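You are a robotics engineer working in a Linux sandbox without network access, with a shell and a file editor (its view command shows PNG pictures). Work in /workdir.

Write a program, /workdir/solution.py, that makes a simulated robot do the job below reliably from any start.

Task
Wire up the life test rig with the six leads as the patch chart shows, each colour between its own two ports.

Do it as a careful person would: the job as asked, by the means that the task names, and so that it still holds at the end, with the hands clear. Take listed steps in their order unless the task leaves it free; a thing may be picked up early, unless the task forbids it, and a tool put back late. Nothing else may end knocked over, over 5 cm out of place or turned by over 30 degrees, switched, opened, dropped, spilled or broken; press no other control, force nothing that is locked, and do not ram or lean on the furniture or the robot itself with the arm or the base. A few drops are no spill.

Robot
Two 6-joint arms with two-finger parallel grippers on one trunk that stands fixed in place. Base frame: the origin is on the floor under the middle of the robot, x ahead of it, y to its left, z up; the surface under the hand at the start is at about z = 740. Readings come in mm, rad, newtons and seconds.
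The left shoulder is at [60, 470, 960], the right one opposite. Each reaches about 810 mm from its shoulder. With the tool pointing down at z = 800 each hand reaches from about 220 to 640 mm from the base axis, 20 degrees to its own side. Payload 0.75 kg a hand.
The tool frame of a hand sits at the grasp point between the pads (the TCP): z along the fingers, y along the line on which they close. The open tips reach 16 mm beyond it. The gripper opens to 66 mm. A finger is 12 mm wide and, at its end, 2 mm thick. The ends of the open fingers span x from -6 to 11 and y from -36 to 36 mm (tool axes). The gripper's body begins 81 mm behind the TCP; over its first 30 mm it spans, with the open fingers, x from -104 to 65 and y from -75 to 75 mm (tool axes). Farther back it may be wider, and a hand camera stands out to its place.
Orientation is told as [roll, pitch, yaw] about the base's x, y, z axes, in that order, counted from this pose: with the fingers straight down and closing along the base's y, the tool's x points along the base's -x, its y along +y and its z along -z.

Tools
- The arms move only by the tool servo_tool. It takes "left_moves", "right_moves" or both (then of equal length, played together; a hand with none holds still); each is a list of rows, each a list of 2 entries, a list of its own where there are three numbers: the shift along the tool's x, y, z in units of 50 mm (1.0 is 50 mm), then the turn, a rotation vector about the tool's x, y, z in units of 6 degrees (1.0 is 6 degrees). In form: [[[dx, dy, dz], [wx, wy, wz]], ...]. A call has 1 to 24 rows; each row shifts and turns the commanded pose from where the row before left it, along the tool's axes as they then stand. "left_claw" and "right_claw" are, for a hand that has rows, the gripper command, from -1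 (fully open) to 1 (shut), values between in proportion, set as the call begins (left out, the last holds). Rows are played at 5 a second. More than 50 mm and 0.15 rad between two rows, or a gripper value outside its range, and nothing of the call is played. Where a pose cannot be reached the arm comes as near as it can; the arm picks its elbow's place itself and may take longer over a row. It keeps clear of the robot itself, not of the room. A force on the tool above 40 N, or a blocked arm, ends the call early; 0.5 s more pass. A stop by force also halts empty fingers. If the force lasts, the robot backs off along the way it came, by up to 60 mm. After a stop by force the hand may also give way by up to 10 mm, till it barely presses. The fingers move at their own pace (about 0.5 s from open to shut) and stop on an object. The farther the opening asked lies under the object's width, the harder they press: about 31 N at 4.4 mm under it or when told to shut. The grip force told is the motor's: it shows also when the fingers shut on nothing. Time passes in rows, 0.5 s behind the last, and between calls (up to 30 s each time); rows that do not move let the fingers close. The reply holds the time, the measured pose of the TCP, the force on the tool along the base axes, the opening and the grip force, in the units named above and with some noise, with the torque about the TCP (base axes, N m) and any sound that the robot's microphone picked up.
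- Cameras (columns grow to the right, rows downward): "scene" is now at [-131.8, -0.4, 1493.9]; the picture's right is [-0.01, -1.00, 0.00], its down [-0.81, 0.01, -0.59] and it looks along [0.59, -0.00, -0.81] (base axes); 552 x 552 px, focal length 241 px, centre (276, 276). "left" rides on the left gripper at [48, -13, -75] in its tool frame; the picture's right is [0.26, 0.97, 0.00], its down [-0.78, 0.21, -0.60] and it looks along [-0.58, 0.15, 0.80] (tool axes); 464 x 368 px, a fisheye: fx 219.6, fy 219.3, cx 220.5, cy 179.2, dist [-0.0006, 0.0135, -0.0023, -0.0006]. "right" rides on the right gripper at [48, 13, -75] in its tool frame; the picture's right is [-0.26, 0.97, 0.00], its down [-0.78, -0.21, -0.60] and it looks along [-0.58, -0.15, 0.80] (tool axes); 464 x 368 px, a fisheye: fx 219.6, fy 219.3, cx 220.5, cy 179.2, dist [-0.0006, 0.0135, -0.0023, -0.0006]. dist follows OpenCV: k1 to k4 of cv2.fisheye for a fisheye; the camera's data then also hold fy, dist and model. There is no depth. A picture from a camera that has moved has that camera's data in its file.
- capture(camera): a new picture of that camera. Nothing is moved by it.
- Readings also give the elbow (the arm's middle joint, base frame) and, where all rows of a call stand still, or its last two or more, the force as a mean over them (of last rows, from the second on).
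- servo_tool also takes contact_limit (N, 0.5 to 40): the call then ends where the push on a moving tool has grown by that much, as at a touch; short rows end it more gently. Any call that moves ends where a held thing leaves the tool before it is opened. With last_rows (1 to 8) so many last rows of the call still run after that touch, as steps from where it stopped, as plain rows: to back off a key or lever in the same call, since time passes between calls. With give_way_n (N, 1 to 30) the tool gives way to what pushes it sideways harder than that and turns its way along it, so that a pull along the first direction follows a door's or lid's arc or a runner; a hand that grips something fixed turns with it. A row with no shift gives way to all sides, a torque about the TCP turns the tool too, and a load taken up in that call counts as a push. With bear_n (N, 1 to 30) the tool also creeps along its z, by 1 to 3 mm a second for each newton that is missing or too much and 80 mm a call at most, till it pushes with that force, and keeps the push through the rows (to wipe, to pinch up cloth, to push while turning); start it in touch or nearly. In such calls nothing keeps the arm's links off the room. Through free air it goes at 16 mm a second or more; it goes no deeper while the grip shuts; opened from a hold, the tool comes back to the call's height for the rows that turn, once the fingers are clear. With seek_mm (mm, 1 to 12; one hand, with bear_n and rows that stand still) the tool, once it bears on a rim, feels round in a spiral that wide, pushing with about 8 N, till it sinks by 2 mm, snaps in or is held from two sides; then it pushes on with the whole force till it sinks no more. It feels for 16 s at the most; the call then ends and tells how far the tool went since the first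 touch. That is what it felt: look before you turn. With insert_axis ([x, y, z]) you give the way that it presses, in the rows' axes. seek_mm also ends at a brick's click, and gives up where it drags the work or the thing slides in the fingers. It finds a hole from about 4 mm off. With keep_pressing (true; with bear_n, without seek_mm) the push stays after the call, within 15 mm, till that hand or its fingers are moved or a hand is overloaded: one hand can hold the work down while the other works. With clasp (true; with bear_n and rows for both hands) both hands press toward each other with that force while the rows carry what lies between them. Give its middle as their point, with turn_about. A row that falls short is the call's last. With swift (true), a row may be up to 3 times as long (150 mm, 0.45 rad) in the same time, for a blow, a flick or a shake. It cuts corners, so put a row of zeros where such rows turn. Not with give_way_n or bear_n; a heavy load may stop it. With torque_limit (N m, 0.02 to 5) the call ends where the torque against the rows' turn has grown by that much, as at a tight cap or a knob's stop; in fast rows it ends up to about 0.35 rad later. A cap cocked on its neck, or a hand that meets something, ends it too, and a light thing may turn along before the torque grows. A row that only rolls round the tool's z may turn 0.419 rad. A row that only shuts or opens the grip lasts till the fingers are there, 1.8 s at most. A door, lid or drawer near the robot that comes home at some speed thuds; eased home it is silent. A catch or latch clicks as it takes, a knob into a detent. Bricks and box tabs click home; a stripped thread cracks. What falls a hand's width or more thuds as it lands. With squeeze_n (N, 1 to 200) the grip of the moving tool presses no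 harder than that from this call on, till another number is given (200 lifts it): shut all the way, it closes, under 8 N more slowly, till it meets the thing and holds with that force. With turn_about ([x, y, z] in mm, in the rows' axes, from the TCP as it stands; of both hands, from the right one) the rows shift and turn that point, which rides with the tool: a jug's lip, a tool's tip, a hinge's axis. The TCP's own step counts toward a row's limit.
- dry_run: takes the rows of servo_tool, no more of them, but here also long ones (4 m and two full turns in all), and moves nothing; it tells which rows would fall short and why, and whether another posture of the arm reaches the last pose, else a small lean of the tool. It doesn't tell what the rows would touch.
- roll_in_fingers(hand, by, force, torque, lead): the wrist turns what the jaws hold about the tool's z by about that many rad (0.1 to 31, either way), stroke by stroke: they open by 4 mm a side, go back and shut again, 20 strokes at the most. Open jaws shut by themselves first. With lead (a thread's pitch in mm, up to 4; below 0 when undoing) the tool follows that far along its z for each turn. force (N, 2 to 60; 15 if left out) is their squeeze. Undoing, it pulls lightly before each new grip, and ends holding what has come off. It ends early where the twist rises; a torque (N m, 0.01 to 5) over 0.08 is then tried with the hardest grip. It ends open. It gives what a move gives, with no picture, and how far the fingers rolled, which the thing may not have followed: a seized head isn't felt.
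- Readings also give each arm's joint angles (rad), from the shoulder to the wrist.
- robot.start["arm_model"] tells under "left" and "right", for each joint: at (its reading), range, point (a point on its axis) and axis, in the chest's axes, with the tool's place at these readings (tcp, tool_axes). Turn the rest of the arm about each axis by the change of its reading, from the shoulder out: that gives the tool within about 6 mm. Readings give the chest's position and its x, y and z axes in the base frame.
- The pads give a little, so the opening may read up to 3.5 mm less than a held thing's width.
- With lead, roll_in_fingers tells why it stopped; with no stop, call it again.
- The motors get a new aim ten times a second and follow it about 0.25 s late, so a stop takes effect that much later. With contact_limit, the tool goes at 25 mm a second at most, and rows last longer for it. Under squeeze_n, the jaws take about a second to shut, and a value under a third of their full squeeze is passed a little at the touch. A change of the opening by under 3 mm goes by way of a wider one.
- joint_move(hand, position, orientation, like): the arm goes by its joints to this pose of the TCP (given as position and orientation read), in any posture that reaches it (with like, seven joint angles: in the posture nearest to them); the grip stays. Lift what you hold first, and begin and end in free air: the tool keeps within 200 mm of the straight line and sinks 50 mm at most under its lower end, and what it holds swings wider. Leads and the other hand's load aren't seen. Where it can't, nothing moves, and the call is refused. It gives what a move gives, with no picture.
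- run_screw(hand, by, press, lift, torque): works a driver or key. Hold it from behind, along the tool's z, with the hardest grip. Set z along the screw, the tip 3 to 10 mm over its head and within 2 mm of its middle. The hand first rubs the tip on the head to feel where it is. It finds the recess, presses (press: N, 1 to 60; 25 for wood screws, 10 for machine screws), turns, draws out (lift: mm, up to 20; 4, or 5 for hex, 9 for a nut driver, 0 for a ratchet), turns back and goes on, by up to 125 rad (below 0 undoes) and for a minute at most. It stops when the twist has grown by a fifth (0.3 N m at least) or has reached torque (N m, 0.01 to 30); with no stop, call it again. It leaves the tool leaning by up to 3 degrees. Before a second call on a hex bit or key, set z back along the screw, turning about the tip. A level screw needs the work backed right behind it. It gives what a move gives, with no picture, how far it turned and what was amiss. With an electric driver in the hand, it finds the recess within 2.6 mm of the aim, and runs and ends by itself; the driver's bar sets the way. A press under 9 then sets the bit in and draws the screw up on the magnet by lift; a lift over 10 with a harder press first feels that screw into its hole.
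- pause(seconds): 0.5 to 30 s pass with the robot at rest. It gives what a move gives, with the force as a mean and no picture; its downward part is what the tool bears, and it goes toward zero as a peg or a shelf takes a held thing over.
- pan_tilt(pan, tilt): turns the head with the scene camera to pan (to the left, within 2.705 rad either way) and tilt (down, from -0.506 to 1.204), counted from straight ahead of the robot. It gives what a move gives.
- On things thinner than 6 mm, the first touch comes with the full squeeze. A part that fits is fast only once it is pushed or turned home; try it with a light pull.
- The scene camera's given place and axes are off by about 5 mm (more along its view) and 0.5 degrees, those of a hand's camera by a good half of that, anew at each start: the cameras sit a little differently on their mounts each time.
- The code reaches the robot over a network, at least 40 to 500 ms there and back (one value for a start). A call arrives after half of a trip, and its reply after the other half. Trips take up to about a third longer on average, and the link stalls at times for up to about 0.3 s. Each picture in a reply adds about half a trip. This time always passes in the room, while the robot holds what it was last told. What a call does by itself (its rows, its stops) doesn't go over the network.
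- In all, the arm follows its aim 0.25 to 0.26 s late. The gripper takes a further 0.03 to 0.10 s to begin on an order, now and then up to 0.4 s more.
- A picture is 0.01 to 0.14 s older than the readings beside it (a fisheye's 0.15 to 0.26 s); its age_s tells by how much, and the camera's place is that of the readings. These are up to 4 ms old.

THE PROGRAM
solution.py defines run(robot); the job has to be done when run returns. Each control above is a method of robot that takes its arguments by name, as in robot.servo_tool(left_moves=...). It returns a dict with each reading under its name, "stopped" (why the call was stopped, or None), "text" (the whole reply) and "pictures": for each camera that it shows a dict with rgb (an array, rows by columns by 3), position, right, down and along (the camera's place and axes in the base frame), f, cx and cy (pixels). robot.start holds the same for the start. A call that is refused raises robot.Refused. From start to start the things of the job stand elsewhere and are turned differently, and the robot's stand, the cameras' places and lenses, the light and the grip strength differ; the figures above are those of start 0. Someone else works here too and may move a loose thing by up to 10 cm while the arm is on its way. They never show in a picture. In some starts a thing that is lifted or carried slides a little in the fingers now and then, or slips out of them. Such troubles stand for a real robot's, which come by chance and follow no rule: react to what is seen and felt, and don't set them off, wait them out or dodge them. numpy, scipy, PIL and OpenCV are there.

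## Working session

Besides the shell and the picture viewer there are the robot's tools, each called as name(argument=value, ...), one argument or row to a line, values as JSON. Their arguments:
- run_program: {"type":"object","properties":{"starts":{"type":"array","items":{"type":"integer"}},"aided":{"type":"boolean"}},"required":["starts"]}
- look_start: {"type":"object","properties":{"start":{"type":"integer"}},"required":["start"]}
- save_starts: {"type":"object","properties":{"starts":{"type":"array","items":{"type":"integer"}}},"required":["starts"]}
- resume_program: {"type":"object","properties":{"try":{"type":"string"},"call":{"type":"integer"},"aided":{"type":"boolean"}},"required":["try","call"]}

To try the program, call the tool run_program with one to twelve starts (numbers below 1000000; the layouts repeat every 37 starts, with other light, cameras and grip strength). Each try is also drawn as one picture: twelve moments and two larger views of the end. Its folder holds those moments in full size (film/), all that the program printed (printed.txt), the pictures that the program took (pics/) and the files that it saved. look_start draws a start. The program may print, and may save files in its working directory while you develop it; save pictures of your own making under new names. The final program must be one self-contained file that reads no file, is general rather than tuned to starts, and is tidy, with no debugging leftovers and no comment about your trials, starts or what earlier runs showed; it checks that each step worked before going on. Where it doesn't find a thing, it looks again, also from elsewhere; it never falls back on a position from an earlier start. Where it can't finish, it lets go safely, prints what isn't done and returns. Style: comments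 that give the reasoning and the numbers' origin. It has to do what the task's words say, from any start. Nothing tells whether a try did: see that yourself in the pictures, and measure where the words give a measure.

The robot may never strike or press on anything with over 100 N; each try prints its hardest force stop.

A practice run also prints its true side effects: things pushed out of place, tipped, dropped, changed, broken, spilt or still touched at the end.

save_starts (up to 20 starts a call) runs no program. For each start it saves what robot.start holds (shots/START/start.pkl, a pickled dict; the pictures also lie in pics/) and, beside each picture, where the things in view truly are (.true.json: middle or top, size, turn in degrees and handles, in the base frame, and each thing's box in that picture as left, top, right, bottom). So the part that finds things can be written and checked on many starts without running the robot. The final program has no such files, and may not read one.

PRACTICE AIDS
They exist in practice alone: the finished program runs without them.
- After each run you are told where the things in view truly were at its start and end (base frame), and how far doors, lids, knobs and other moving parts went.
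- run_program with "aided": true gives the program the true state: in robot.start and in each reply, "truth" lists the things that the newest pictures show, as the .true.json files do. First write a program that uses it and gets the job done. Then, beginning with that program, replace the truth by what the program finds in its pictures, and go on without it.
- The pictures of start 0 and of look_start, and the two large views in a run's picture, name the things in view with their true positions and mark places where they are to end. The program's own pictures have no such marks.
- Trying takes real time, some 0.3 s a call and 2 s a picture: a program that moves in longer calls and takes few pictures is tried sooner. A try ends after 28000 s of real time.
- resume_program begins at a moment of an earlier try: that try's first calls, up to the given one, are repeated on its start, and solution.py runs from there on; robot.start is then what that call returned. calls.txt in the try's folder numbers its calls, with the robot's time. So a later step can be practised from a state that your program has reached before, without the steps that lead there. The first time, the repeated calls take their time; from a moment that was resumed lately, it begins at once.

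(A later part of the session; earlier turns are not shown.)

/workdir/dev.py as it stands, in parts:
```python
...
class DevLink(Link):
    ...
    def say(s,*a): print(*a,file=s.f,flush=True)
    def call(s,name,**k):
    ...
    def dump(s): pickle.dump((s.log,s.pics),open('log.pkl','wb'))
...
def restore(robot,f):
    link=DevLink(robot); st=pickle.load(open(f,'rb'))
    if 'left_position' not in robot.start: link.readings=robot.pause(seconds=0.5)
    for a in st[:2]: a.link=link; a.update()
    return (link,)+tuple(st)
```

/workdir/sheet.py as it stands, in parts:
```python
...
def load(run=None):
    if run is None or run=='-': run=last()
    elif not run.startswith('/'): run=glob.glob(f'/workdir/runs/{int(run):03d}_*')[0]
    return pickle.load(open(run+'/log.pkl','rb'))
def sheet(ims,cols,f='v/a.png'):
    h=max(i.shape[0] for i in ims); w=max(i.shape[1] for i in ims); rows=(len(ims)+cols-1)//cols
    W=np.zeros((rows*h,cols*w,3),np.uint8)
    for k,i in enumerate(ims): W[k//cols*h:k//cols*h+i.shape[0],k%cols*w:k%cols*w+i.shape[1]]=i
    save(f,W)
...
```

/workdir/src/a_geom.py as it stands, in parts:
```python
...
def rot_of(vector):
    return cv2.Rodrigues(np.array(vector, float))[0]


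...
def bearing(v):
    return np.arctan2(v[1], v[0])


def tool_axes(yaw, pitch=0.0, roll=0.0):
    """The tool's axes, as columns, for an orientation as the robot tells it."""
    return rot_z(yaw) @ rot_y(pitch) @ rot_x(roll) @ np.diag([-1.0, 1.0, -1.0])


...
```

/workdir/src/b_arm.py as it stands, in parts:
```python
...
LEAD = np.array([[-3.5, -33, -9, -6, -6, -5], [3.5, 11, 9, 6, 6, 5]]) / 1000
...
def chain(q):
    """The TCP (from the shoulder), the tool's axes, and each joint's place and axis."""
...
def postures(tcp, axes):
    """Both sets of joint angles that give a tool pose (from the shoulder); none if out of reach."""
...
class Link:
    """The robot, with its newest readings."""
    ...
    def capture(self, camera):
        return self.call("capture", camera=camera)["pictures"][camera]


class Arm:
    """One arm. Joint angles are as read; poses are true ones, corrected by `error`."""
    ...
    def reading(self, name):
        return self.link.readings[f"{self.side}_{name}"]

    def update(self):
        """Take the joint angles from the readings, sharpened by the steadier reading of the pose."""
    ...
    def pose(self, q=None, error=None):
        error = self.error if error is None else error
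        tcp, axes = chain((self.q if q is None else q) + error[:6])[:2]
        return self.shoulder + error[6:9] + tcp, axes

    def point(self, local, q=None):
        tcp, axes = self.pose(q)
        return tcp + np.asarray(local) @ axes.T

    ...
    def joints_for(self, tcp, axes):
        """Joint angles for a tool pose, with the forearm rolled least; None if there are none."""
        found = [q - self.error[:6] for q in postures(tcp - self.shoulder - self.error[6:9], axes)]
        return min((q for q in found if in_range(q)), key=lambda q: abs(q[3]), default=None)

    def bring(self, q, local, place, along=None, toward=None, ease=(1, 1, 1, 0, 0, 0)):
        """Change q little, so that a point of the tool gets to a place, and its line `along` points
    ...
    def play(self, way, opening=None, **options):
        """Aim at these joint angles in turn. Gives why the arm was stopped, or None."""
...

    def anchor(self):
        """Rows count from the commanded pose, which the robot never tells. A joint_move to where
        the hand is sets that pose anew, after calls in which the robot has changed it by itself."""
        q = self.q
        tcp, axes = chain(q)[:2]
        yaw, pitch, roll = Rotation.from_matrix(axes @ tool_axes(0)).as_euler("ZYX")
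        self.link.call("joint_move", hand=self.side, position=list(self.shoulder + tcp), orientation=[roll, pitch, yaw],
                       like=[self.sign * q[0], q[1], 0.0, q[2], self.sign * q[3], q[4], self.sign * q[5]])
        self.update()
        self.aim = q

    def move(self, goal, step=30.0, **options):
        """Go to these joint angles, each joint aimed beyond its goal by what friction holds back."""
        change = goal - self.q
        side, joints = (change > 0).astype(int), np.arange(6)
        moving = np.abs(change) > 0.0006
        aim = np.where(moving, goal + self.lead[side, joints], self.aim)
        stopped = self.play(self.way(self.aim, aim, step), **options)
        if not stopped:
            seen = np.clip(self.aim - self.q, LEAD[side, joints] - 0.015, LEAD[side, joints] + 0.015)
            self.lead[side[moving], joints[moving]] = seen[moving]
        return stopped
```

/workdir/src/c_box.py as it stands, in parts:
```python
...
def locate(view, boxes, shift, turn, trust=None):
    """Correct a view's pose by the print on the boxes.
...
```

```bash
cd /workdir && python3 - <<'E'
from sheet import *
log,pics=load()
l2,p2=load('12')
ims=[cv2.resize(p['rgb'][40:190,150:300][::-1,::-1],None,fx=3,fy=3,interpolation=cv2.INTER_CUBIC) for p in [p2[6]]+pics]
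sheet(ims,3,'v/b.png')
print(log[0][2]['text'][-900:])
E
```

```text
 255.9, 1116.8]
left hand out of reach, approached as far as the arm can: row 3 (row 3: the arm can't take that pose from this posture; short by 0.0 mm and 0.0 rad)
right_position: [347.0, -328.8, 944.1]
right_orientation: [0.114, -0.687, 0.766]
right_ft_force: [-2.0, -2.0, -0.1]
right_mean force: [-1.73, -0.52, 1.34]
right_ft_torque: [0.05, -0.04, -0.05]
right_opening: 66.1
right_grasp_force: 0.1
right_joint angles: [0.175, -0.309, 0.0, 2.468, 0.862, 0.628, -1.258]
right_elbow: [26.7, -478.2, 1263.9]
left joints allow a turn about the tool's z of: [2.967, -3.316]
the left tool went since the first touch: [-7.2, 4.0, -9.8]
chest position: [-0.2, 0.1, 959.9]
chest axes: [[1.0, 0.0, 0.0002], [0.0, 1.0, -0.0002], [-0.0002, 0.0002, 1.0]]
head pan, tilt: [-0.007, 0.942]
stopped in row 3 (left hand): it sank and bears again, or is held from two sides; the commanded pose is now the measured one
```

View /workdir/v/b.png

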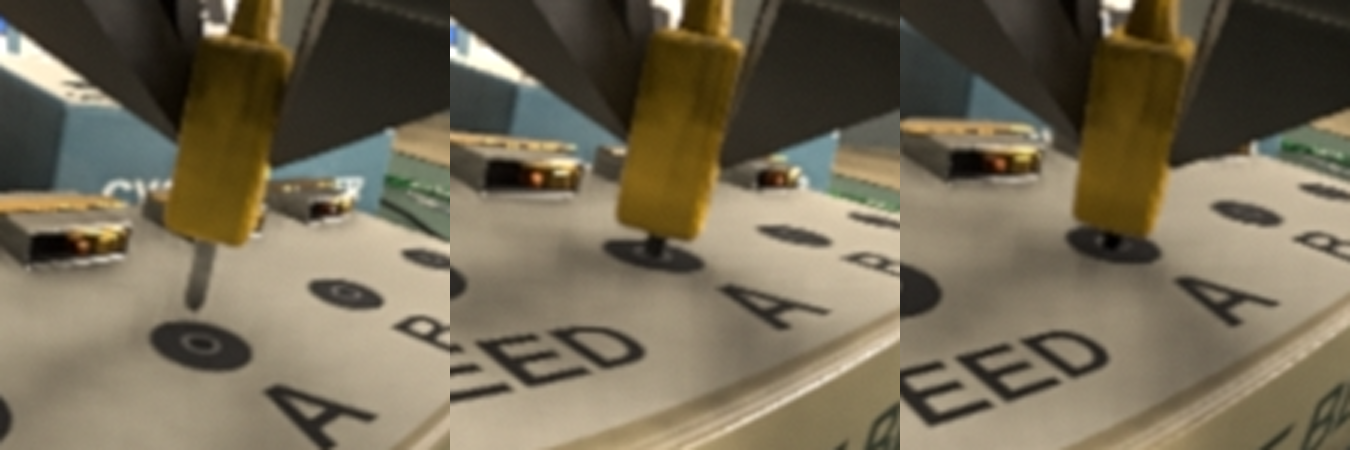

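```bash
cd /workdir && cat > solution.py <<'E'
import sys; sys.path.insert(0,'/workdir')
from dev import *
def run(robot):
    link,L,R,B,tip,along,off=restore(robot,'/workdir/runs/012_start0/state.pkl'); say=link.say
    port=B[0].port('A')
    try:
        L.move(L.bring(L.q,tip,port+[0,0,60],along,-UP,[1,1,1,.1,1,1]))
        b=bearing(port-L.shoulder)+rad(25)
        L.q=L.bring(L.joints_for(port+[0,0,80],tool_axes(b,rad(-53))),tip,port+[0,0,50],along,-UP,[1,1,1,1,1,1]); L.anchor(); say('after joint_move',(L.aim-L.q)*1000,L.q)
        L.play([L.aim]*3); say('still',(L.aim-L.q)*1000)
        for j,steps in ((0,[2]*6+[-2]*8+[1]*10),(2,[-4]*6+[-2]*4+[4]*8+[2]*3),(1,[8]*4+[2]*6+[4]*2)):
            q0=L.q.copy(); a0=L.aim.copy()
            for s in steps:
                L.play([L.aim+np.eye(6)[j]*s/1000]); say('J',j,'aim %.0f'%((L.aim-a0)[j]*1000),'dq',((L.q-q0)*1000).round(1),'lead %.1f'%((L.aim-L.q)[j]*1000))
    finally: link.dump()
E
```

```text
(no output)
```

resume_program(
  try="012_start0",
  call=54,
)

```text
start 0: the program ran to its end; ended at 128 s after 60 calls; force stops 0; side effects: lt yellow lead b is still touched; lt yellow lead b does not stay where it was left; picture: runs/014_start0/film.png
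truly, at the start (base frame, mm): red lead middle [570.0, 244.0, 743.0]; red plug middle [445.0, 282.0, 746.0], turned -98.0 degrees; red plug middle [443.0, 243.0, 747.0], turned -100.0 degrees; green lead middle [640.0, -418.0, 743.0]; green plug middle [516.0, -451.0, 747.0], turned -68.0 degrees; green plug middle [531.0, -486.0, 746.0], turned -67.0 degrees; black lead middle [549.0, -299.0, 743.0]; black plug middle [442.0, -224.0, 746.0], turned -110.0 degrees; black plug middle [430.0, -260.0, 746.0], turned -110.0 degrees; yellow lead middle [459.0, 324.0, 743.0]; yellow plug middle [338.0, 367.0, 746.0], turned -101.0 degrees; yellow plug middle [331.0, 330.0, 746.0], turned -101.0 degrees; blue lead middle [454.0, 206.0, 743.0]; blue plug middle [326.0, 209.0, 746.0], turned -79.0 degrees; blue plug middle [331.0, 171.0, 746.0], turned -80.0 degrees; white lead middle [537.0, -406.0, 743.0]
truly, at the end (base frame, mm): red lead middle [570.0, 244.0, 743.0]; green lead middle [640.0, -418.0, 743.0]; green plug middle [516.0, -451.0, 747.0], turned -68.0 degrees; green plug middle [531.0, -486.0, 746.0], turned -67.0 degrees; black lead middle [549.0, -299.0, 743.0]; black plug middle [442.0, -224.0, 746.0], turned -110.0 degrees; black plug middle [430.0, -260.0, 746.0], turned -110.0 degrees; yellow lead middle [492.0, 61.0, 780.0]; yellow plug middle [400.0, 226.0, 747.0], turned -150.0 degrees; yellow plug middle [459.0, -51.0, 816.0], turned -117.0 degrees; blue lead middle [455.0, 202.0, 743.0]; blue plug middle [327.0, 207.0, 746.0], turned -93.0 degrees; blue plug middle [331.0, 171.0, 746.0], turned -80.0 degrees; white lead middle [537.0, -406.0, 743.0]; white plug middle [417.0, -359.0, 746.0], turned -103.0 degrees; white plug middle [409.0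, -396.0, 746.0], turned -103.0 degrees
```

```bash
cd /workdir && head -5 runs/014*/log.txt | cut -c1-300; grep '^J' runs/014*/log.txt
```

```text
#1 [78.7] left n=3  [450.5, -64.7, 876.1] F [-0.8, -0.4, -7.3] op 11.9  
#2 [81.0] left n=0 {'hand': 'left'} [451.8, -64.9, 868.1] F [-7.0, 13.1, 3.0] op 11.9  
after joint_move [ -4.51  -7.94 -10.59   9.85   5.27  -9.52] [-1.08  0.81  1.24  1.1   0.54 -1.31]
#3 [82.2] left n=3  [451.8, -65.0, 868.1] F [-5.0, 13.1, 3.1] op 11.9  
still [-4.51 -8.26 -9.73 11.39  5.13 -9.86]
J 0 aim 2 dq [-0.1  0.2 -0.4 -0.1  0.1  0.1] lead -2.4
J 0 aim 4 dq [ -0.3   1.1  -1.   15.    1.2 -14.2] lead -0.2
J 0 aim 6 dq [-0.4  0.6 -0.5  9.   1.9 -6.1] lead 1.9
J 0 aim 8 dq [ 0.4  0.9 -0.9  8.5  2.7 -7.6] lead 3.1
J 0 aim 10 dq [ 1.7  1.4 -2.2  7.8  2.7 -6.5] lead 3.8
J 0 aim 12 dq [ 5.8  1.4 -1.4  8.   2.4 -6.9] lead 1.7
J 0 aim 10 dq [ 5.6  2.1 -2.6  7.7  4.2 -7.8] lead -0.1
J 0 aim 8 dq [ 5.6  2.4 -2.8  7.9  4.2 -7.9] lead -2.1
J 0 aim 6 dq [ 5.   2.5 -2.6  8.4  4.6 -8.8] lead -3.5
J 0 aim 4 dq [  2.3   2.6  -2.9   8.    5.9 -13.1] lead -2.8
J 0 aim 2 dq [ 2.   2.6 -2.4  2.4  6.2 -3.9] lead -4.5
J 0 aim 0 dq [-1.4  2.5 -2.7 -0.6  7.8 -1.7] lead -3.1
J 0 aim -2 dq [-2.   2.7 -2.7  7.3  7.  -4.1] lead -4.5
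J 0 aim -4 dq [-6.7  3.3 -3.2 11.6  7.7 -9.1] lead -1.8
J 0 aim -3 dq [-6.8  3.5 -3.7 11.4  7.8 -8.9] lead -0.7
J 0 aim -2 dq [-6.5  3.2 -3.2 10.3  6.8 -7.8] lead -0.0
J 0 aim -1 dq [ -6.7   3.8  -3.7  11.2   7.3 -10. ] lead 1.2
J 0 aim -0 dq [-6.6  3.7 -3.9  7.7  7.4 -7.8] lead 2.1
J 0 aim 1 dq [-6.4  4.2 -4.2  7.9  7.2 -8. ] lead 2.9
J 0 aim 2 dq [-5.8  3.9 -3.4  8.3  6.6 -8.2] lead 3.3
J 0 aim 3 dq [-5.   5.3 -4.8  8.4  5.8 -7.8] lead 3.5
J 0 aim 4 dq [-4.2  5.1 -3.8  8.7  4.9 -7.8] lead 3.7
J 0 aim 5 dq [-1.1  5.2 -4.5  6.9  4.2 -5.9] lead 1.6
J 0 aim 6 dq [ 0.1  5.5 -4.6  6.5  2.7 -6.1] lead 1.4
J 2 aim -4 dq [ 0.7 -0.2  0.6 -5.5 -2.3  9.6] lead -9.7
J 2 aim -8 dq [ 1.1 -0.5 -2.4  1.7  1.6 -4.4] lead -10.7
J 2 aim -12 dq [ 0.8 -0.1 -3.9 -3.2  3.1  1.7] lead -13.2
J 2 aim -16 dq [ 0.7  0.4 -5.9 -2.   3.9 -0.1] lead -15.2
J 2 aim -20 dq [  0.4   1.3 -16.9  -9.5   3.9   8.3] lead -8.2
J 2 aim -24 dq [  0.5   1.5 -17.7  -6.7   4.2   4.6] lead -11.5
J 2 aim -26 dq [  1.2   0.9 -23.1  -8.    3.4   5.2] lead -8.1
J 2 aim -28 dq [  1.1   1.4 -23.7  -6.    3.2   3.3] lead -9.4
J 2 aim -30 dq [  1.5   1.7 -28.4  -0.6   2.   -4.1] lead -6.7
J 2 aim -32 dq [  1.    2.6 -29.9   0.1   4.2  -4.8] lead -7.2
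J 2 aim -28 dq [  1.3   2.4 -29.4   3.5   3.2  -9.1] lead -3.8
J 2 aim -24 dq [  1.1   2.4 -28.9  -5.2   6.7  -0.1] lead -0.3
J 2 aim -20 dq [  1.    2.4 -28.   -1.1   6.1  -4.2] lead 2.9
J 2 aim -16 dq [  1.    2.4 -21.5  -0.    1.9  -2.1] lead 0.4
J 2 aim -12 dq [  1.    2.4 -20.8  -2.2   1.8   1.4] lead 3.7
J 2 aim -8 dq [  1.4   2.3 -11.3   3.9  -0.2  -6.1] lead -1.8
J 2 aim -4 dq [ 0.8  3.4 -8.9  4.8  2.4 -7.7] lead -0.2
J 2 aim 0 dq [ 1.   2.5 -6.1  1.   2.3 -4.6] lead 1.0
J 2 aim 2 dq [ 1.   2.8 -0.6  4.7  2.2 -7.6] lead -2.6
J 2 aim 4 dq [ 0.6  2.6  0.9 -3.6  4.   1.6] lead -2.0
J 2 aim 6 dq [ 0.6  2.4  1.5 -3.8  4.3  2.9] lead -0.6
J 1 aim 8 dq [ 0.2  0.2  0.6  2.3 -0.6 -2.4] lead -8.5
J 1 aim 16 dq [ 0.8  4.9  4.1 -3.2 -1.5  3. ] lead -5.1
J 1 aim 24 dq [ 0.5 16.   2.8 -1.4  0.7  0.2] lead -8.2
J 1 aim 32 dq [  0.4  19.9   5.3  16.5  -0.1 -18.9] lead -4.1
J 1 aim 34 dq [ 0.4 24.4  4.4 -0.4  1.7 -2.5] lead -6.6
J 1 aim 36 dq [ 0.7 27.4  4.7 -1.1  2.  -2. ] lead -7.6
J 1 aim 38 dq [ 0.5 28.   4.  -0.2  2.8 -3.6] lead -6.2
J 1 aim 40 dq [ 0.4 30.9  5.   5.4  1.9 -8.3] lead -7.2
J 1 aim 42 dq [ 0.7 31.8  4.7  9.5 -2.7 -8.6] lead -6.0
J 1 aim 44 dq [ 0.6 33.8  4.7 10.2 -2.4 -9.9] lead -6.0
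J 1 aim 48 dq [ 0.3 39.6  4.6 -3.4 -1.9  3.2] lead -7.8
J 1 aim 52 dq [ 0.4 42.3  6.  -0.6 -1.3 -0.5] lead -6.5
```

```bash
cd /workdir && sed -i 's/^LEAD = .*/LEAD = np.array([[-3, -45, -10, -6, -6, -6], [3, -3, 2, 6, 6, 6]]) \/ 1000/' src/b_arm.py && cat > solution.py <<'E'
import sys; sys.path.insert(0,'/workdir')
from dev import *
def run(robot):
    link,L,R,B,tip,along,off=restore(robot,'/workdir/runs/012_start0/state.pkl'); say=link.say
    port=B[0].port('A'); L.lead=LEAD.copy(); ALL=[1]*6
    def look():
        nonlocal off
        V=L.look(); r=locate(V,B,1.5,0.01)
        if r: off=r[0].position+r[0].axes@V.axes.T@(L.point(tip)-V.position)-L.point(tip)
    def st(t): say(t,'tip',L.point(tip)+off-port,'grip',L.point(tip-30*along)+off-port,'lead',((L.aim-L.q)*1000).round(0),'F',L.reading('ft_force'))
    def arc_miss():
        q=L.bring(L.q,tip,port-off); return q-L.q
    try:
        L.move(L.bring(L.q,tip,port+[0,0,50],along,-UP,[1,1,1,.1,1,1]))
        b=bearing(port-L.shoulder)+rad(25)
        g=L.bring(L.joints_for(port+[0,0,80],tool_axes(b,rad(-53))),tip,port+[0,0,0],along,-UP,ALL)
        L.move(g+[0,-0.05,0,0,0,0]); look(); st('a')
        L.move(L.bring(L.q,tip,port-off,along,-UP,ALL)+[0,-0.015,0,0,0,0]); look(); st('b')
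        aim=L.aim.copy(); m=arc_miss(); aim[[0,2]]=(L.q+m+LEAD[1])[[0,2]]
        for i in range(5):
            back=aim-[0.014,0,0.026,0,0,0]
            L.play([back,back,aim]); m=arc_miss(); say('miss',m*1000); st('c')
            if abs(m[0])<0.0007 and abs(m[2])<0.0015: break
            aim[[0,2]]+=m[[0,2]]
        look(); st('d')
        aim=L.aim.copy(); aim[0]=L.q[0]; aim[2]=L.q[2]-0.004; aim[1]+=arc_miss()[1]+0.008
        L.play([L.aim+(aim-L.aim)*t for t in (0.4,0.7,1)]); st('in'); look()
        pickle.dump((L,R,B,tip,along,off),open('state.pkl','wb')); say('state at',len(link.log))
        L.aim[2]+=0; pre=np.array([0,0,-0.005,0,0,0])
        for i in range(12):
            depth=(port-off-L.point(tip))[2]
            g=L.bring(L.q,tip,port-off-[0,0,depth+2.5],along,-UP,ALL)
            L.play([L.aim+g-L.q+pre]); pre=0; st('push'); link.tag=str(i)
            if i%2: link.capture('left')
            if L.reading('ft_force')[2]>26: break
    finally: link.dump()
E
```

```text
(no output)
```

resume_program(
  try="012_start0",
  call=54,
)

```text
start 0: the program ran to its end; ended at 104 s after 33 calls; force stops 0; side effects: lt yellow lead b is still touched; picture: runs/015_start0/film.png
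truly, at the start (base frame, mm): red lead middle [570.0, 244.0, 743.0]; red plug middle [445.0, 282.0, 746.0], turned -98.0 degrees; red plug middle [443.0, 243.0, 747.0], turned -100.0 degrees; green lead middle [640.0, -418.0, 743.0]; green plug middle [516.0, -451.0, 747.0], turned -68.0 degrees; green plug middle [531.0, -486.0, 746.0], turned -67.0 degrees; black lead middle [549.0, -299.0, 743.0]; black plug middle [442.0, -224.0, 746.0], turned -110.0 degrees; black plug middle [430.0, -260.0, 746.0], turned -110.0 degrees; yellow lead middle [459.0, 324.0, 743.0]; yellow plug middle [338.0, 367.0, 746.0], turned -101.0 degrees; yellow plug middle [331.0, 330.0, 746.0], turned -101.0 degrees; blue lead middle [454.0, 206.0, 743.0]; blue plug middle [326.0, 209.0, 746.0], turned -79.0 degrees; blue plug middle [331.0, 171.0, 746.0], turned -80.0 degrees; white lead middle [537.0, -406.0, 743.0]
truly, at the end (base frame, mm): red lead middle [570.0, 244.0, 743.0]; green lead middle [640.0, -418.0, 743.0]; green plug middle [516.0, -451.0, 747.0], turned -68.0 degrees; green plug middle [531.0, -486.0, 746.0], turned -67.0 degrees; black lead middle [549.0, -299.0, 743.0]; black plug middle [442.0, -224.0, 746.0], turned -110.0 degrees; black plug middle [430.0, -260.0, 746.0], turned -110.0 degrees; yellow lead middle [494.0, 58.0, 774.0]; yellow plug middle [400.0, 226.0, 747.0], turned -150.0 degrees; yellow plug middle [462.0, -63.0, 800.0], turned -120.0 degrees; blue lead middle [455.0, 202.0, 743.0]; blue plug middle [327.0, 207.0, 746.0], turned -93.0 degrees; blue plug middle [331.0, 171.0, 746.0], turned -80.0 degrees; white lead middle [537.0, -406.0, 743.0]; white plug middle [417.0, -359.0, 746.0], turned -103.0 degrees; white plug middle [409.0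, -396.0, 746.0], turned -103.0 degrees
```

```bash
cd /workdir && grep -v '^#' runs/015*/log.txt; grep '^#' runs/015*/log.txt | grep -E "stop|\['" | cut -c1-300;  python3 - <<'E'
from sheet import *
log,pics=load()
ims=[cv2.resize(p['rgb'][40:190,150:300][::-1,::-1],None,fx=2,fy=2,interpolation=cv2.INTER_CUBIC) for p in pics[:10]]
sheet(ims,5,'v/b.png')
E
```

```text
a tip [ 1.33 -9.29 30.2 ] grip [ 0.97 -7.64 60.15] lead [ -4.  -7. -10.  10.   7.  -7.] F [-2.6, 8.7, 4.7]
b tip [ 0.71 -1.56  9.4 ] grip [ 0.25 -1.48 39.4 ] lead [ 5. -7.  0.  2.  2.  4.] F [-0.3, -0.4, 3.9]
miss [ 1.83 16.14 -6.37  0.    0.    0.  ]
c tip [-0.64 -1.37  8.26] grip [-1.02 -1.5  38.26] lead [  5.  -8.   1.  17.  -3. -13.] F [0.8, -2.6, 3.3]
miss [ 0.75 15.1  -2.51  0.    0.    0.  ]
c tip [ 0.45 -1.84  9.12] grip [ 0.05 -1.86 39.12] lead [  6.  -9.  -2.  16.  -2. -10.] F [0.5, -1.0, 1.9]
miss [-0.18 14.4  -0.5   0.    0.    0.  ]
c tip [ 1.21 -1.91  9.46] grip [ 0.66 -1.95 39.46] lead [  6. -10.  -5.   5.  -2.  -3.] F [0.0, -1.2, 3.1]
d tip [ 1.15 -1.65  9.14] grip [ 0.63 -1.71 39.14] lead [  6. -10.  -5.   7.  -2.  -5.] F [0.2, -0.8, 1.7]
in tip [-1.    0.42 -0.49] grip [-1.26 -0.11 29.5 ] lead [  0.  -0.  -6.  15.   1. -17.] F [-4.0, 5.8, 6.3]
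state at 15
push tip [-1.7  -1.35 -3.25] grip [-1.8  -1.34 26.75] lead [  7.  -0. -11.  11.  -5. -11.] F [-5.9, 4.9, 9.1]
push tip [-1.24 -1.19 -4.04] grip [-1.41 -1.1  25.96] lead [ 10.   3. -16.  -6.  -5.   5.] F [-4.9, 2.1, 8.2]
push tip [-1.53 -1.22 -6.57] grip [-1.42 -1.1  23.43] lead [ 13.   3. -14.  -1.  -6.   7.] F [-7.6, 8.0, 7.2]
push tip [-1.33 -1.02 -7.8 ] grip [-1.23 -0.98 22.2 ] lead [ 14.   6. -15.  10.  -2.  -4.] F [-8.9, 9.9, 11.0]
push tip [-0.54 -1.39 -8.56] grip [-0.65 -1.31 21.44] lead [ 15.   8. -16.   2.   0.   1.] F [-11.0, 9.1, 13.0]
push tip [-0.23 -1.61 -8.69] grip [-0.37 -1.54 21.31] lead [ 18.  10. -13.  -2.  -1.   3.] F [-10.9, 12.5, 12.8]
push tip [-0.15 -1.46 -8.88] grip [-0.26 -1.38 21.12] lead [ 20.  12. -10.  -4.  -4.   4.] F [-8.6, 5.7, 11.7]
push tip [-0.05 -1.69 -8.96] grip [-0.14 -1.52 21.04] lead [ 20.  14. -10. -10.  -1.   9.] F [-7.8, 1.3, 13.5]
push tip [-0.27 -1.41 -9.57] grip [-0.29 -1.28 20.43] lead [22. 16. -8. -9. -1. 10.] F [-6.8, 2.8, 13.6]
push tip [-0.12 -1.45 -9.64] grip [-0.16 -1.35 20.36] lead [22. 19. -7. -7.  3.  5.] F [-8.9, 3.7, 14.0]
push tip [ -0.23  -1.54 -10.15] grip [-0.16 -1.48 19.85] lead [ 22.  21.  -1.  10.   5. -12.] F [-7.3, 4.3, 13.9]
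push tip [ -0.09  -1.58 -11.14] grip [-0.12 -1.39 18.86] lead [22. 22. -1.  3.  9. -4.] F [-2.9, -6.7, 12.5]
```

View /workdir/v/b.png

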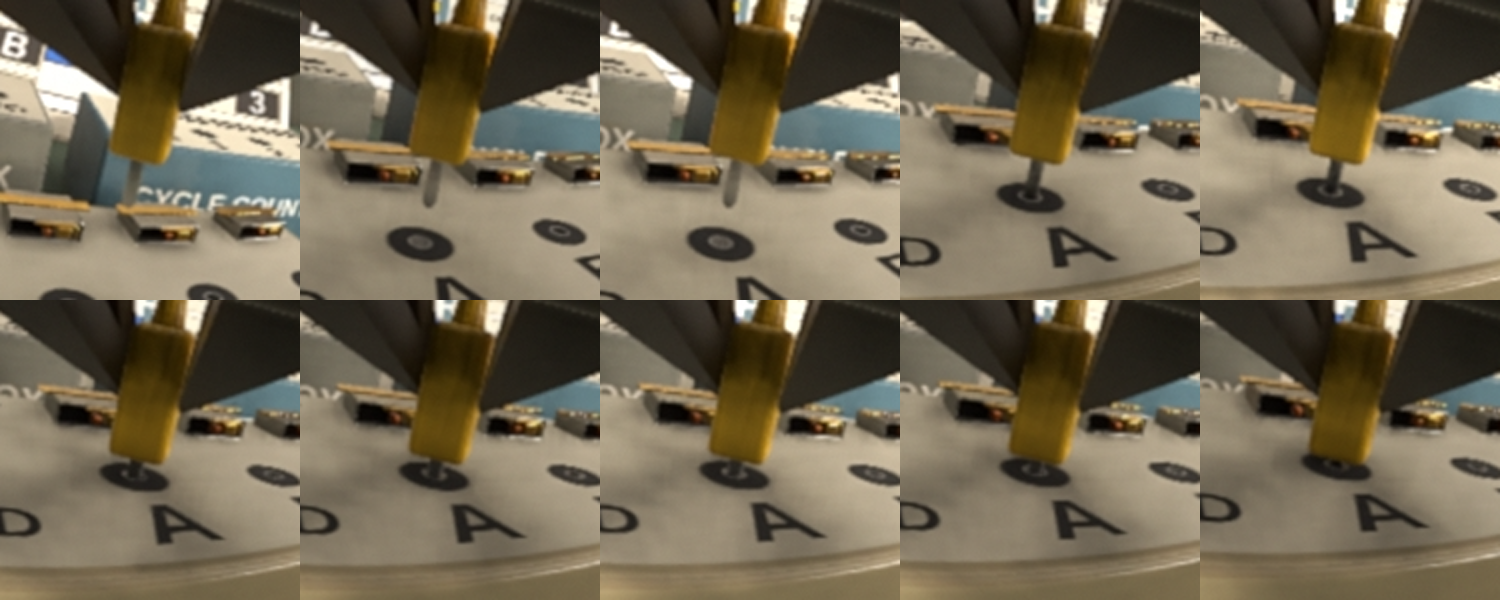

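```bash
cd /workdir && cat > stiff2.py <<'E'
from dev import *
class Rb: pass
def series(run,side,start_anchor=True):
    log,_=pickle.load(open(run+'/log.pkl','rb')); st=pickle.load(open('shots/0/start.pkl','rb'))
    rb=Rb(); rb.start=st; link=Link(rb); A=Arm(link,side); T=None; out=[]
    for n,k,r in log:
        if 'left_position' not in r: continue
        link.readings=r; A.update()
        if n=='joint_move' and k['hand']==side:
            o=k['orientation']; T=[np.array(k['position']),tool_axes(o[2],o[1],o[0])]
        elif side+'_moves' in k and T:
            for d,w in k[side+'_moves']: T=[T[0]+T[1]@np.array(d)*50,T[1]@rot_of(np.array(w)*rad(6))]
            if r['stopped']: T=list(A.pose())
            if 'bear_n' in k: T=None
        else: continue
        if T is None: continue
        aim=min(postures(T[0]-A.shoulder,T[1]),key=lambda q:norm(q-A.q))
        tcp,axes,pl,sp=chain(A.q); tau=np.cross(sp,tcp-pl)@np.array(A.reading('ft_force'))/1000+sp@np.array(A.reading('ft_torque'))
        out.append((A.q.copy(),aim-A.q,tau))
    return out
if __name__=='__main__':
  for run in ['014_start0','013_start0','012_start0']:
    o=series('runs/'+run,'left'); Ld=np.array([x[1] for x in o]); T=np.array([x[2] for x in o])
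    if run[:3]=='012': Ld,T=Ld[:10],T[:10]
    for j in range(6):
        k,b=np.polyfit(Ld[:,j],-T[:,j],1); print(run,j,'k %.0f'%k,'zero-torque lead %.1f'%(-1000*b/k),'res %.2f'%np.std(-T[:,j]-k*Ld[:,j]-b),'range',Ld[:,j].min().round(3),Ld[:,j].max().round(3))
E
python3 stiff2.py
```

```text
014_start0 0 k 185 zero-torque lead 2.9 res 0.69 range -0.005 0.004
014_start0 1 k 90 zero-torque lead -25.0 res 0.59 range -0.017 -0.004
014_start0 2 k 275 zero-torque lead -4.6 res 0.95 range -0.015 0.004
014_start0 3 k 19 zero-torque lead 4.4 res 0.16 range -0.008 0.014
014_start0 4 k -11 zero-torque lead -58.9 res 0.69 range -0.005 0.005
014_start0 5 k 4 zero-torque lead -3.4 res 0.06 range -0.013 0.012
013_start0 0 k 114 zero-torque lead 2.1 res 0.73 range 0.0 0.041
013_start0 1 k 188 zero-torque lead -25.6 res 0.94 range -0.05 0.026
013_start0 2 k 462 zero-torque lead -2.7 res 1.19 range -0.017 0.004
013_start0 3 k 3 zero-torque lead -27.1 res 0.10 range -0.039 0.057
013_start0 4 k 133 zero-torque lead -3.2 res 0.45 range -0.026 0.009
013_start0 5 k -2 zero-torque lead 34.7 res 0.10 range -0.046 0.043
012_start0 0 k 28 zero-torque lead -7.5 res 0.17 range -0.008 0.005
012_start0 1 k 40 zero-torque lead -10.6 res 0.81 range -0.047 0.0
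012_start0 2 k 291 zero-torque lead -0.9 res 0.87 range -0.013 -0.0
012_start0 3 k -6 zero-torque lead 8.3 res 0.09 range -0.007 0.001
012_start0 4 k 255 zero-torque lead 4.9 res 0.75 range -0.005 0.01
012_start0 5 k 5 zero-torque lead -4.2 res 0.02 range -0.009 0.008
```

```bash
cd /workdir && grep -c . runs/015*/calls.txt; sed -n 66,71p runs/015*/calls.txt; cat > solution.py <<'E'
import sys; sys.path.insert(0,'/workdir')
from dev import *
K=np.array([130,190,400,100,130,50.])
def run(robot):
    link,L,R,B,tip,along,off=restore(robot,'/workdir/runs/015_start0/state.pkl'); say=link.say
    port=B[0].port('A'); ALL=[1]*6
    def st(t): say(t,'tip',L.point(tip)+off-port,'grip',L.point(tip-30*along)+off-port,'lead',((L.aim-L.q)*1000).round(0),'F',L.reading('ft_force'))
    try:
        entry=L.point(tip)
        for F in (3,6,9,12,15,18,21,25):
            t=L.point(tip); g=L.bring(L.q,tip,np.r_[entry[:2],t[2]-3],along,-UP,ALL)
            _,_,pl,sp=chain(L.q); tau=np.cross(sp,t-L.shoulder-pl)@[0,0,-F/1000]
            aim=g+tau/K+np.array([0,-7,-9,0,0,0])/1000
            L.play([(L.aim+aim)/2,aim]); st(f'push {F}'); link.tag=str(F); link.capture('left')
        L.play([L.q+[0,-0.02,-0.004,0,0,0]]*2); st('relax')
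        L.play([L.aim],opening=26); st('open'); link.capture('left')
        tcp,axes=L.pose(); L.move(L.joints_for(tcp-40*axes[:,2],axes),step=15); link.capture('left')
        tcp,axes=L.pose(); L.move(L.joints_for(tcp+[-60,60,100],axes)); link.capture('left'); link.capture('right'); link.capture('scene')
    finally: link.dump()
E
```

```text
87
66 90.6 s capture
67 92.3 s servo_tool
68 93.1 s servo_tool
69 93.1 s capture
70 94.5 s servo_tool
71 95.2 s servo_tool
```

resume_program(
  try="015_start0",
  call=68,
)

```text
start 0: the program ran to its end; ended at 107 s after 25 calls; force stops 1, the hardest at 40 N; side effects: none; picture: runs/016_start0/film.png
truly, at the start (base frame, mm): red lead middle [570.0, 244.0, 743.0]; red plug middle [445.0, 282.0, 746.0], turned -98.0 degrees; red plug middle [443.0, 243.0, 747.0], turned -100.0 degrees; green lead middle [640.0, -418.0, 743.0]; green plug middle [516.0, -451.0, 747.0], turned -68.0 degrees; green plug middle [531.0, -486.0, 746.0], turned -67.0 degrees; black lead middle [549.0, -299.0, 743.0]; black plug middle [442.0, -224.0, 746.0], turned -110.0 degrees; black plug middle [430.0, -260.0, 746.0], turned -110.0 degrees; yellow lead middle [459.0, 324.0, 743.0]; yellow plug middle [338.0, 367.0, 746.0], turned -101.0 degrees; yellow plug middle [331.0, 330.0, 746.0], turned -101.0 degrees; blue lead middle [454.0, 206.0, 743.0]; blue plug middle [326.0, 209.0, 746.0], turned -79.0 degrees; blue plug middle [331.0, 171.0, 746.0], turned -80.0 degrees; white lead middle [537.0, -406.0, 743.0]
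truly, at the end (base frame, mm): red lead middle [570.0, 244.0, 743.0]; green lead middle [640.0, -418.0, 743.0]; green plug middle [516.0, -451.0, 747.0], turned -68.0 degrees; green plug middle [531.0, -486.0, 746.0], turned -67.0 degrees; black lead middle [549.0, -299.0, 743.0]; black plug middle [442.0, -224.0, 746.0], turned -110.0 degrees; black plug middle [430.0, -260.0, 746.0], turned -110.0 degrees; yellow lead middle [493.0, 59.0, 774.0]; yellow plug middle [400.0, 226.0, 747.0], turned -150.0 degrees; yellow plug middle [461.0, -63.0, 798.0], turned -120.0 degrees; blue lead middle [455.0, 202.0, 743.0]; blue plug middle [327.0, 207.0, 746.0], turned -93.0 degrees; blue plug middle [331.0, 171.0, 746.0], turned -80.0 degrees; white lead middle [537.0, -406.0, 743.0]; white plug middle [417.0, -359.0, 746.0], turned -103.0 degrees; white plug middle [409.0, -396.0, 746.0], turned -103.0 degrees
```

```bash
cd /workdir && grep -v '^#' runs/016*/log.txt; grep '^#' runs/016*/log.txt | grep -E "stop|\['" | cut -c1-300;  python3 - <<'E'
from sheet import *
log,pics=load()
ims=[cv2.resize(p['rgb'][40:190,150:300][::-1,::-1],None,fx=2,fy=2,interpolation=cv2.INTER_CUBIC) for p in pics[:10]]
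sheet(ims,5,'v/b.png')
E
python3 sheet.py - 1 3 10:13
```

```text
push 3 tip [-0.37 -0.56 -0.32] grip [-0.51 -0.59 29.68] lead [ 3.  7. -7. -5. -3. -2.] F [-1.1, -2.0, 8.1]
push 6 tip [-2.01 -0.39 -6.87] grip [-1.89 -0.33 23.13] lead [  2.  10.  -8. -16.   6.  15.] F [1.0, 2.3, 8.7]
push 9 tip [ -1.87  -0.21 -13.43] grip [-1.84 -0.34 16.57] lead [  3.  19.  -1. -12.   0.   4.] F [-1.6, 2.1, 13.5]
push 12 tip [ -1.51  -0.48 -13.46] grip [-1.63 -0.56 16.54] lead [ 4. 43. -2. -8. -3. -6.] F [-7.9, 11.1, 24.8]
push 15 tip [ -1.49  -0.41 -13.49] grip [-1.59 -0.55 16.51] lead [  4.  52.   4.  -3.  -6. -14.] F [-5.9, 11.6, 27.5]
push 18 tip [ -1.31  -0.49 -13.51] grip [-1.46 -0.6  16.49] lead [  4.  63.   5. -12.  -5.  -8.] F [-7.9, 11.3, 30.4]
push 21 tip [ -1.01  -0.49 -13.51] grip [-1.24 -0.69 16.49] lead [  3.  73.   9. -16.  -5. -12.] F [-9.3, 15.1, 33.4]
push 25 tip [ -1.46  -1.3  -13.92] grip [-1.76 -1.44 16.08] lead [0. 0. 0. 0. 0. 0.] F [-1.3, -1.6, 3.1]
relax tip [ -1.7   -1.33 -13.84] grip [-1.93 -1.44 16.16] lead [ -0. -19.  -4.   5.   1.  -3.] F [1.4, -4.5, -5.0]
open tip [ -1.03  -0.93 -13.51] grip [-1.29 -1.06 16.49] lead [ -1. -19.  -4.   4.   1.  -3.] F [1.6, -3.4, -4.8]
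#5 [96.0] left n=2  [449.8, -68.6, 815.1] F [-1.6, 2.1, 13.5] op 11.9  ['heard: snap']
#15 [101.7] left n=2  [449.7, -69.9, 814.7] F [-1.3, -1.6, 3.1] op 11.9 stopped in row 2 (left hand): the force on the tool passed its limit at 40 N (the readings are from after the stop); the commanded pose is now the measured one ['stopped in row 2 (left hand): the force on the tool passed its lim
```

View /workdir/v/b.png

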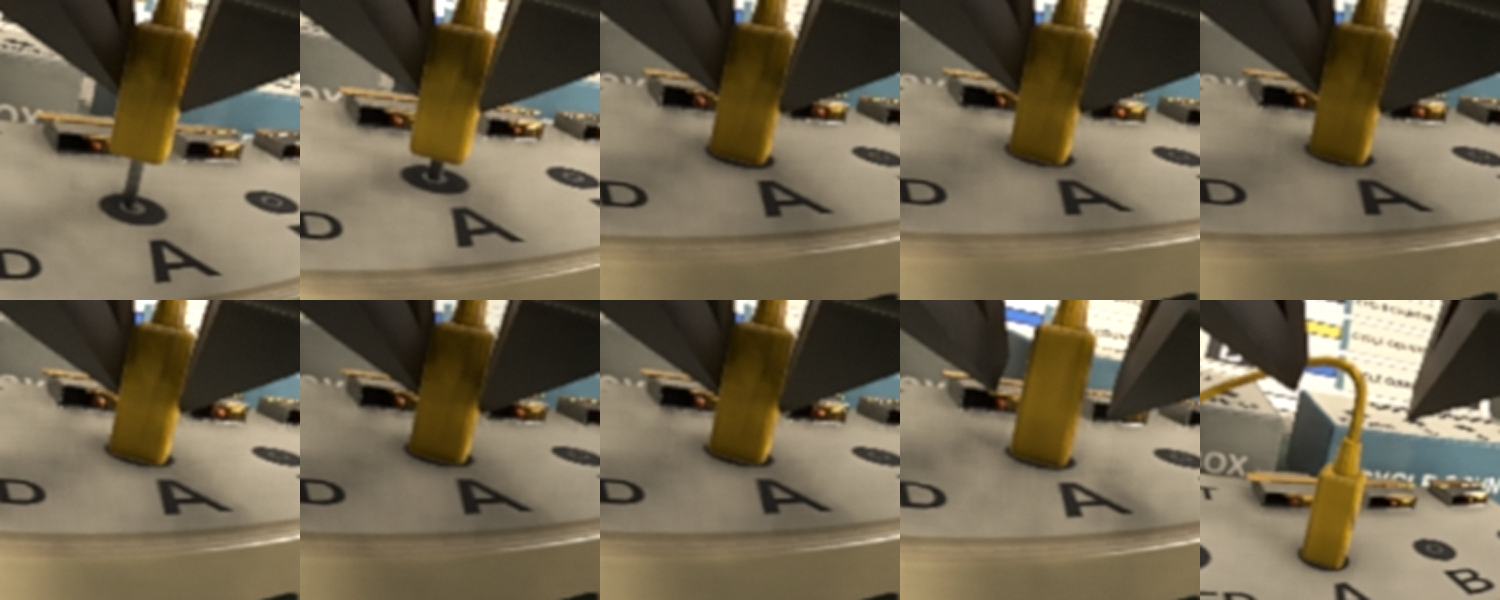

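View /workdir/v/a.png

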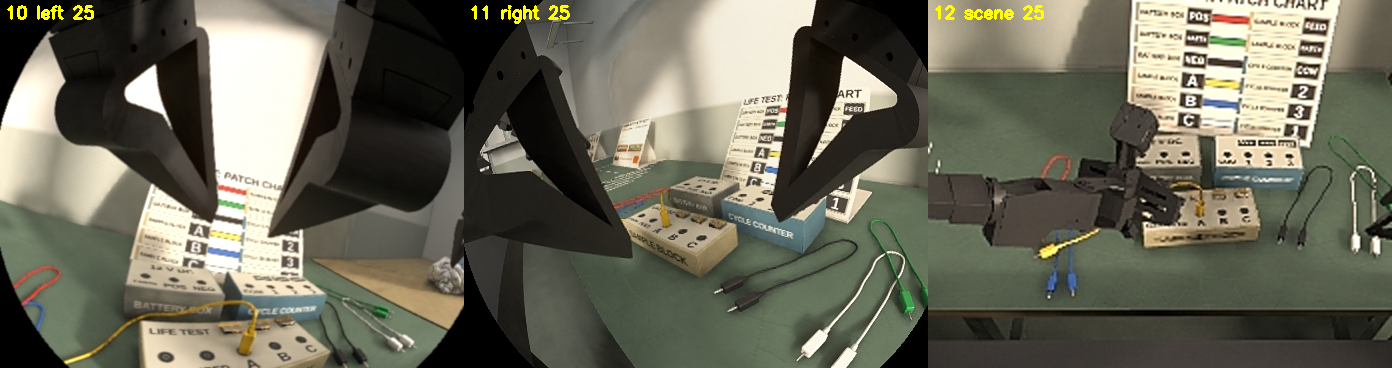

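```bash
cd /workdir && python3 - <<'E'
s=open('src/b_arm.py').read()
a=s.index("    def anchor(self)"); b=s.index("    def move(self, goal")
s=s[:a]+'''    def jump(self, q):
        """Go by the robot's own joint_move. Rows count from the commanded pose, which the robot
        does not tell; after this move it is known."""
        tcp, axes = chain(q)[:2]
        yaw, pitch, roll = Rotation.from_matrix(axes @ tool_axes(0)).as_euler("ZYX")
        stopped = self.link.call("joint_move", hand=self.side, position=list(self.shoulder + tcp), orientation=[roll, pitch, yaw],
                                 like=[self.sign * q[0], q[1], 0.0, q[2], self.sign * q[3], q[4], self.sign * q[5]])["stopped"]
        self.update()
        self.aim = self.q.copy() if stopped else q

'''+s[b:]
open('src/b_arm.py','w').write(s)
E
cat > solution.py <<'E'
import sys; sys.path.insert(0,'/workdir')
from dev import *
def run(robot):
    link=DevLink(robot); L,R=Arm(link,'left'),Arm(link,'right')
    try:
        for A in (L,R): A.jump(A.joints_for(np.array([290,-500*A.sign,1020.]),tool_axes(0)))
        link.call('pan_tilt',pan=0,tilt=0.94); link.call('pause',seconds=0.5); link.capture('scene')
    finally: link.dump()
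E
```

```text
(no output)
```

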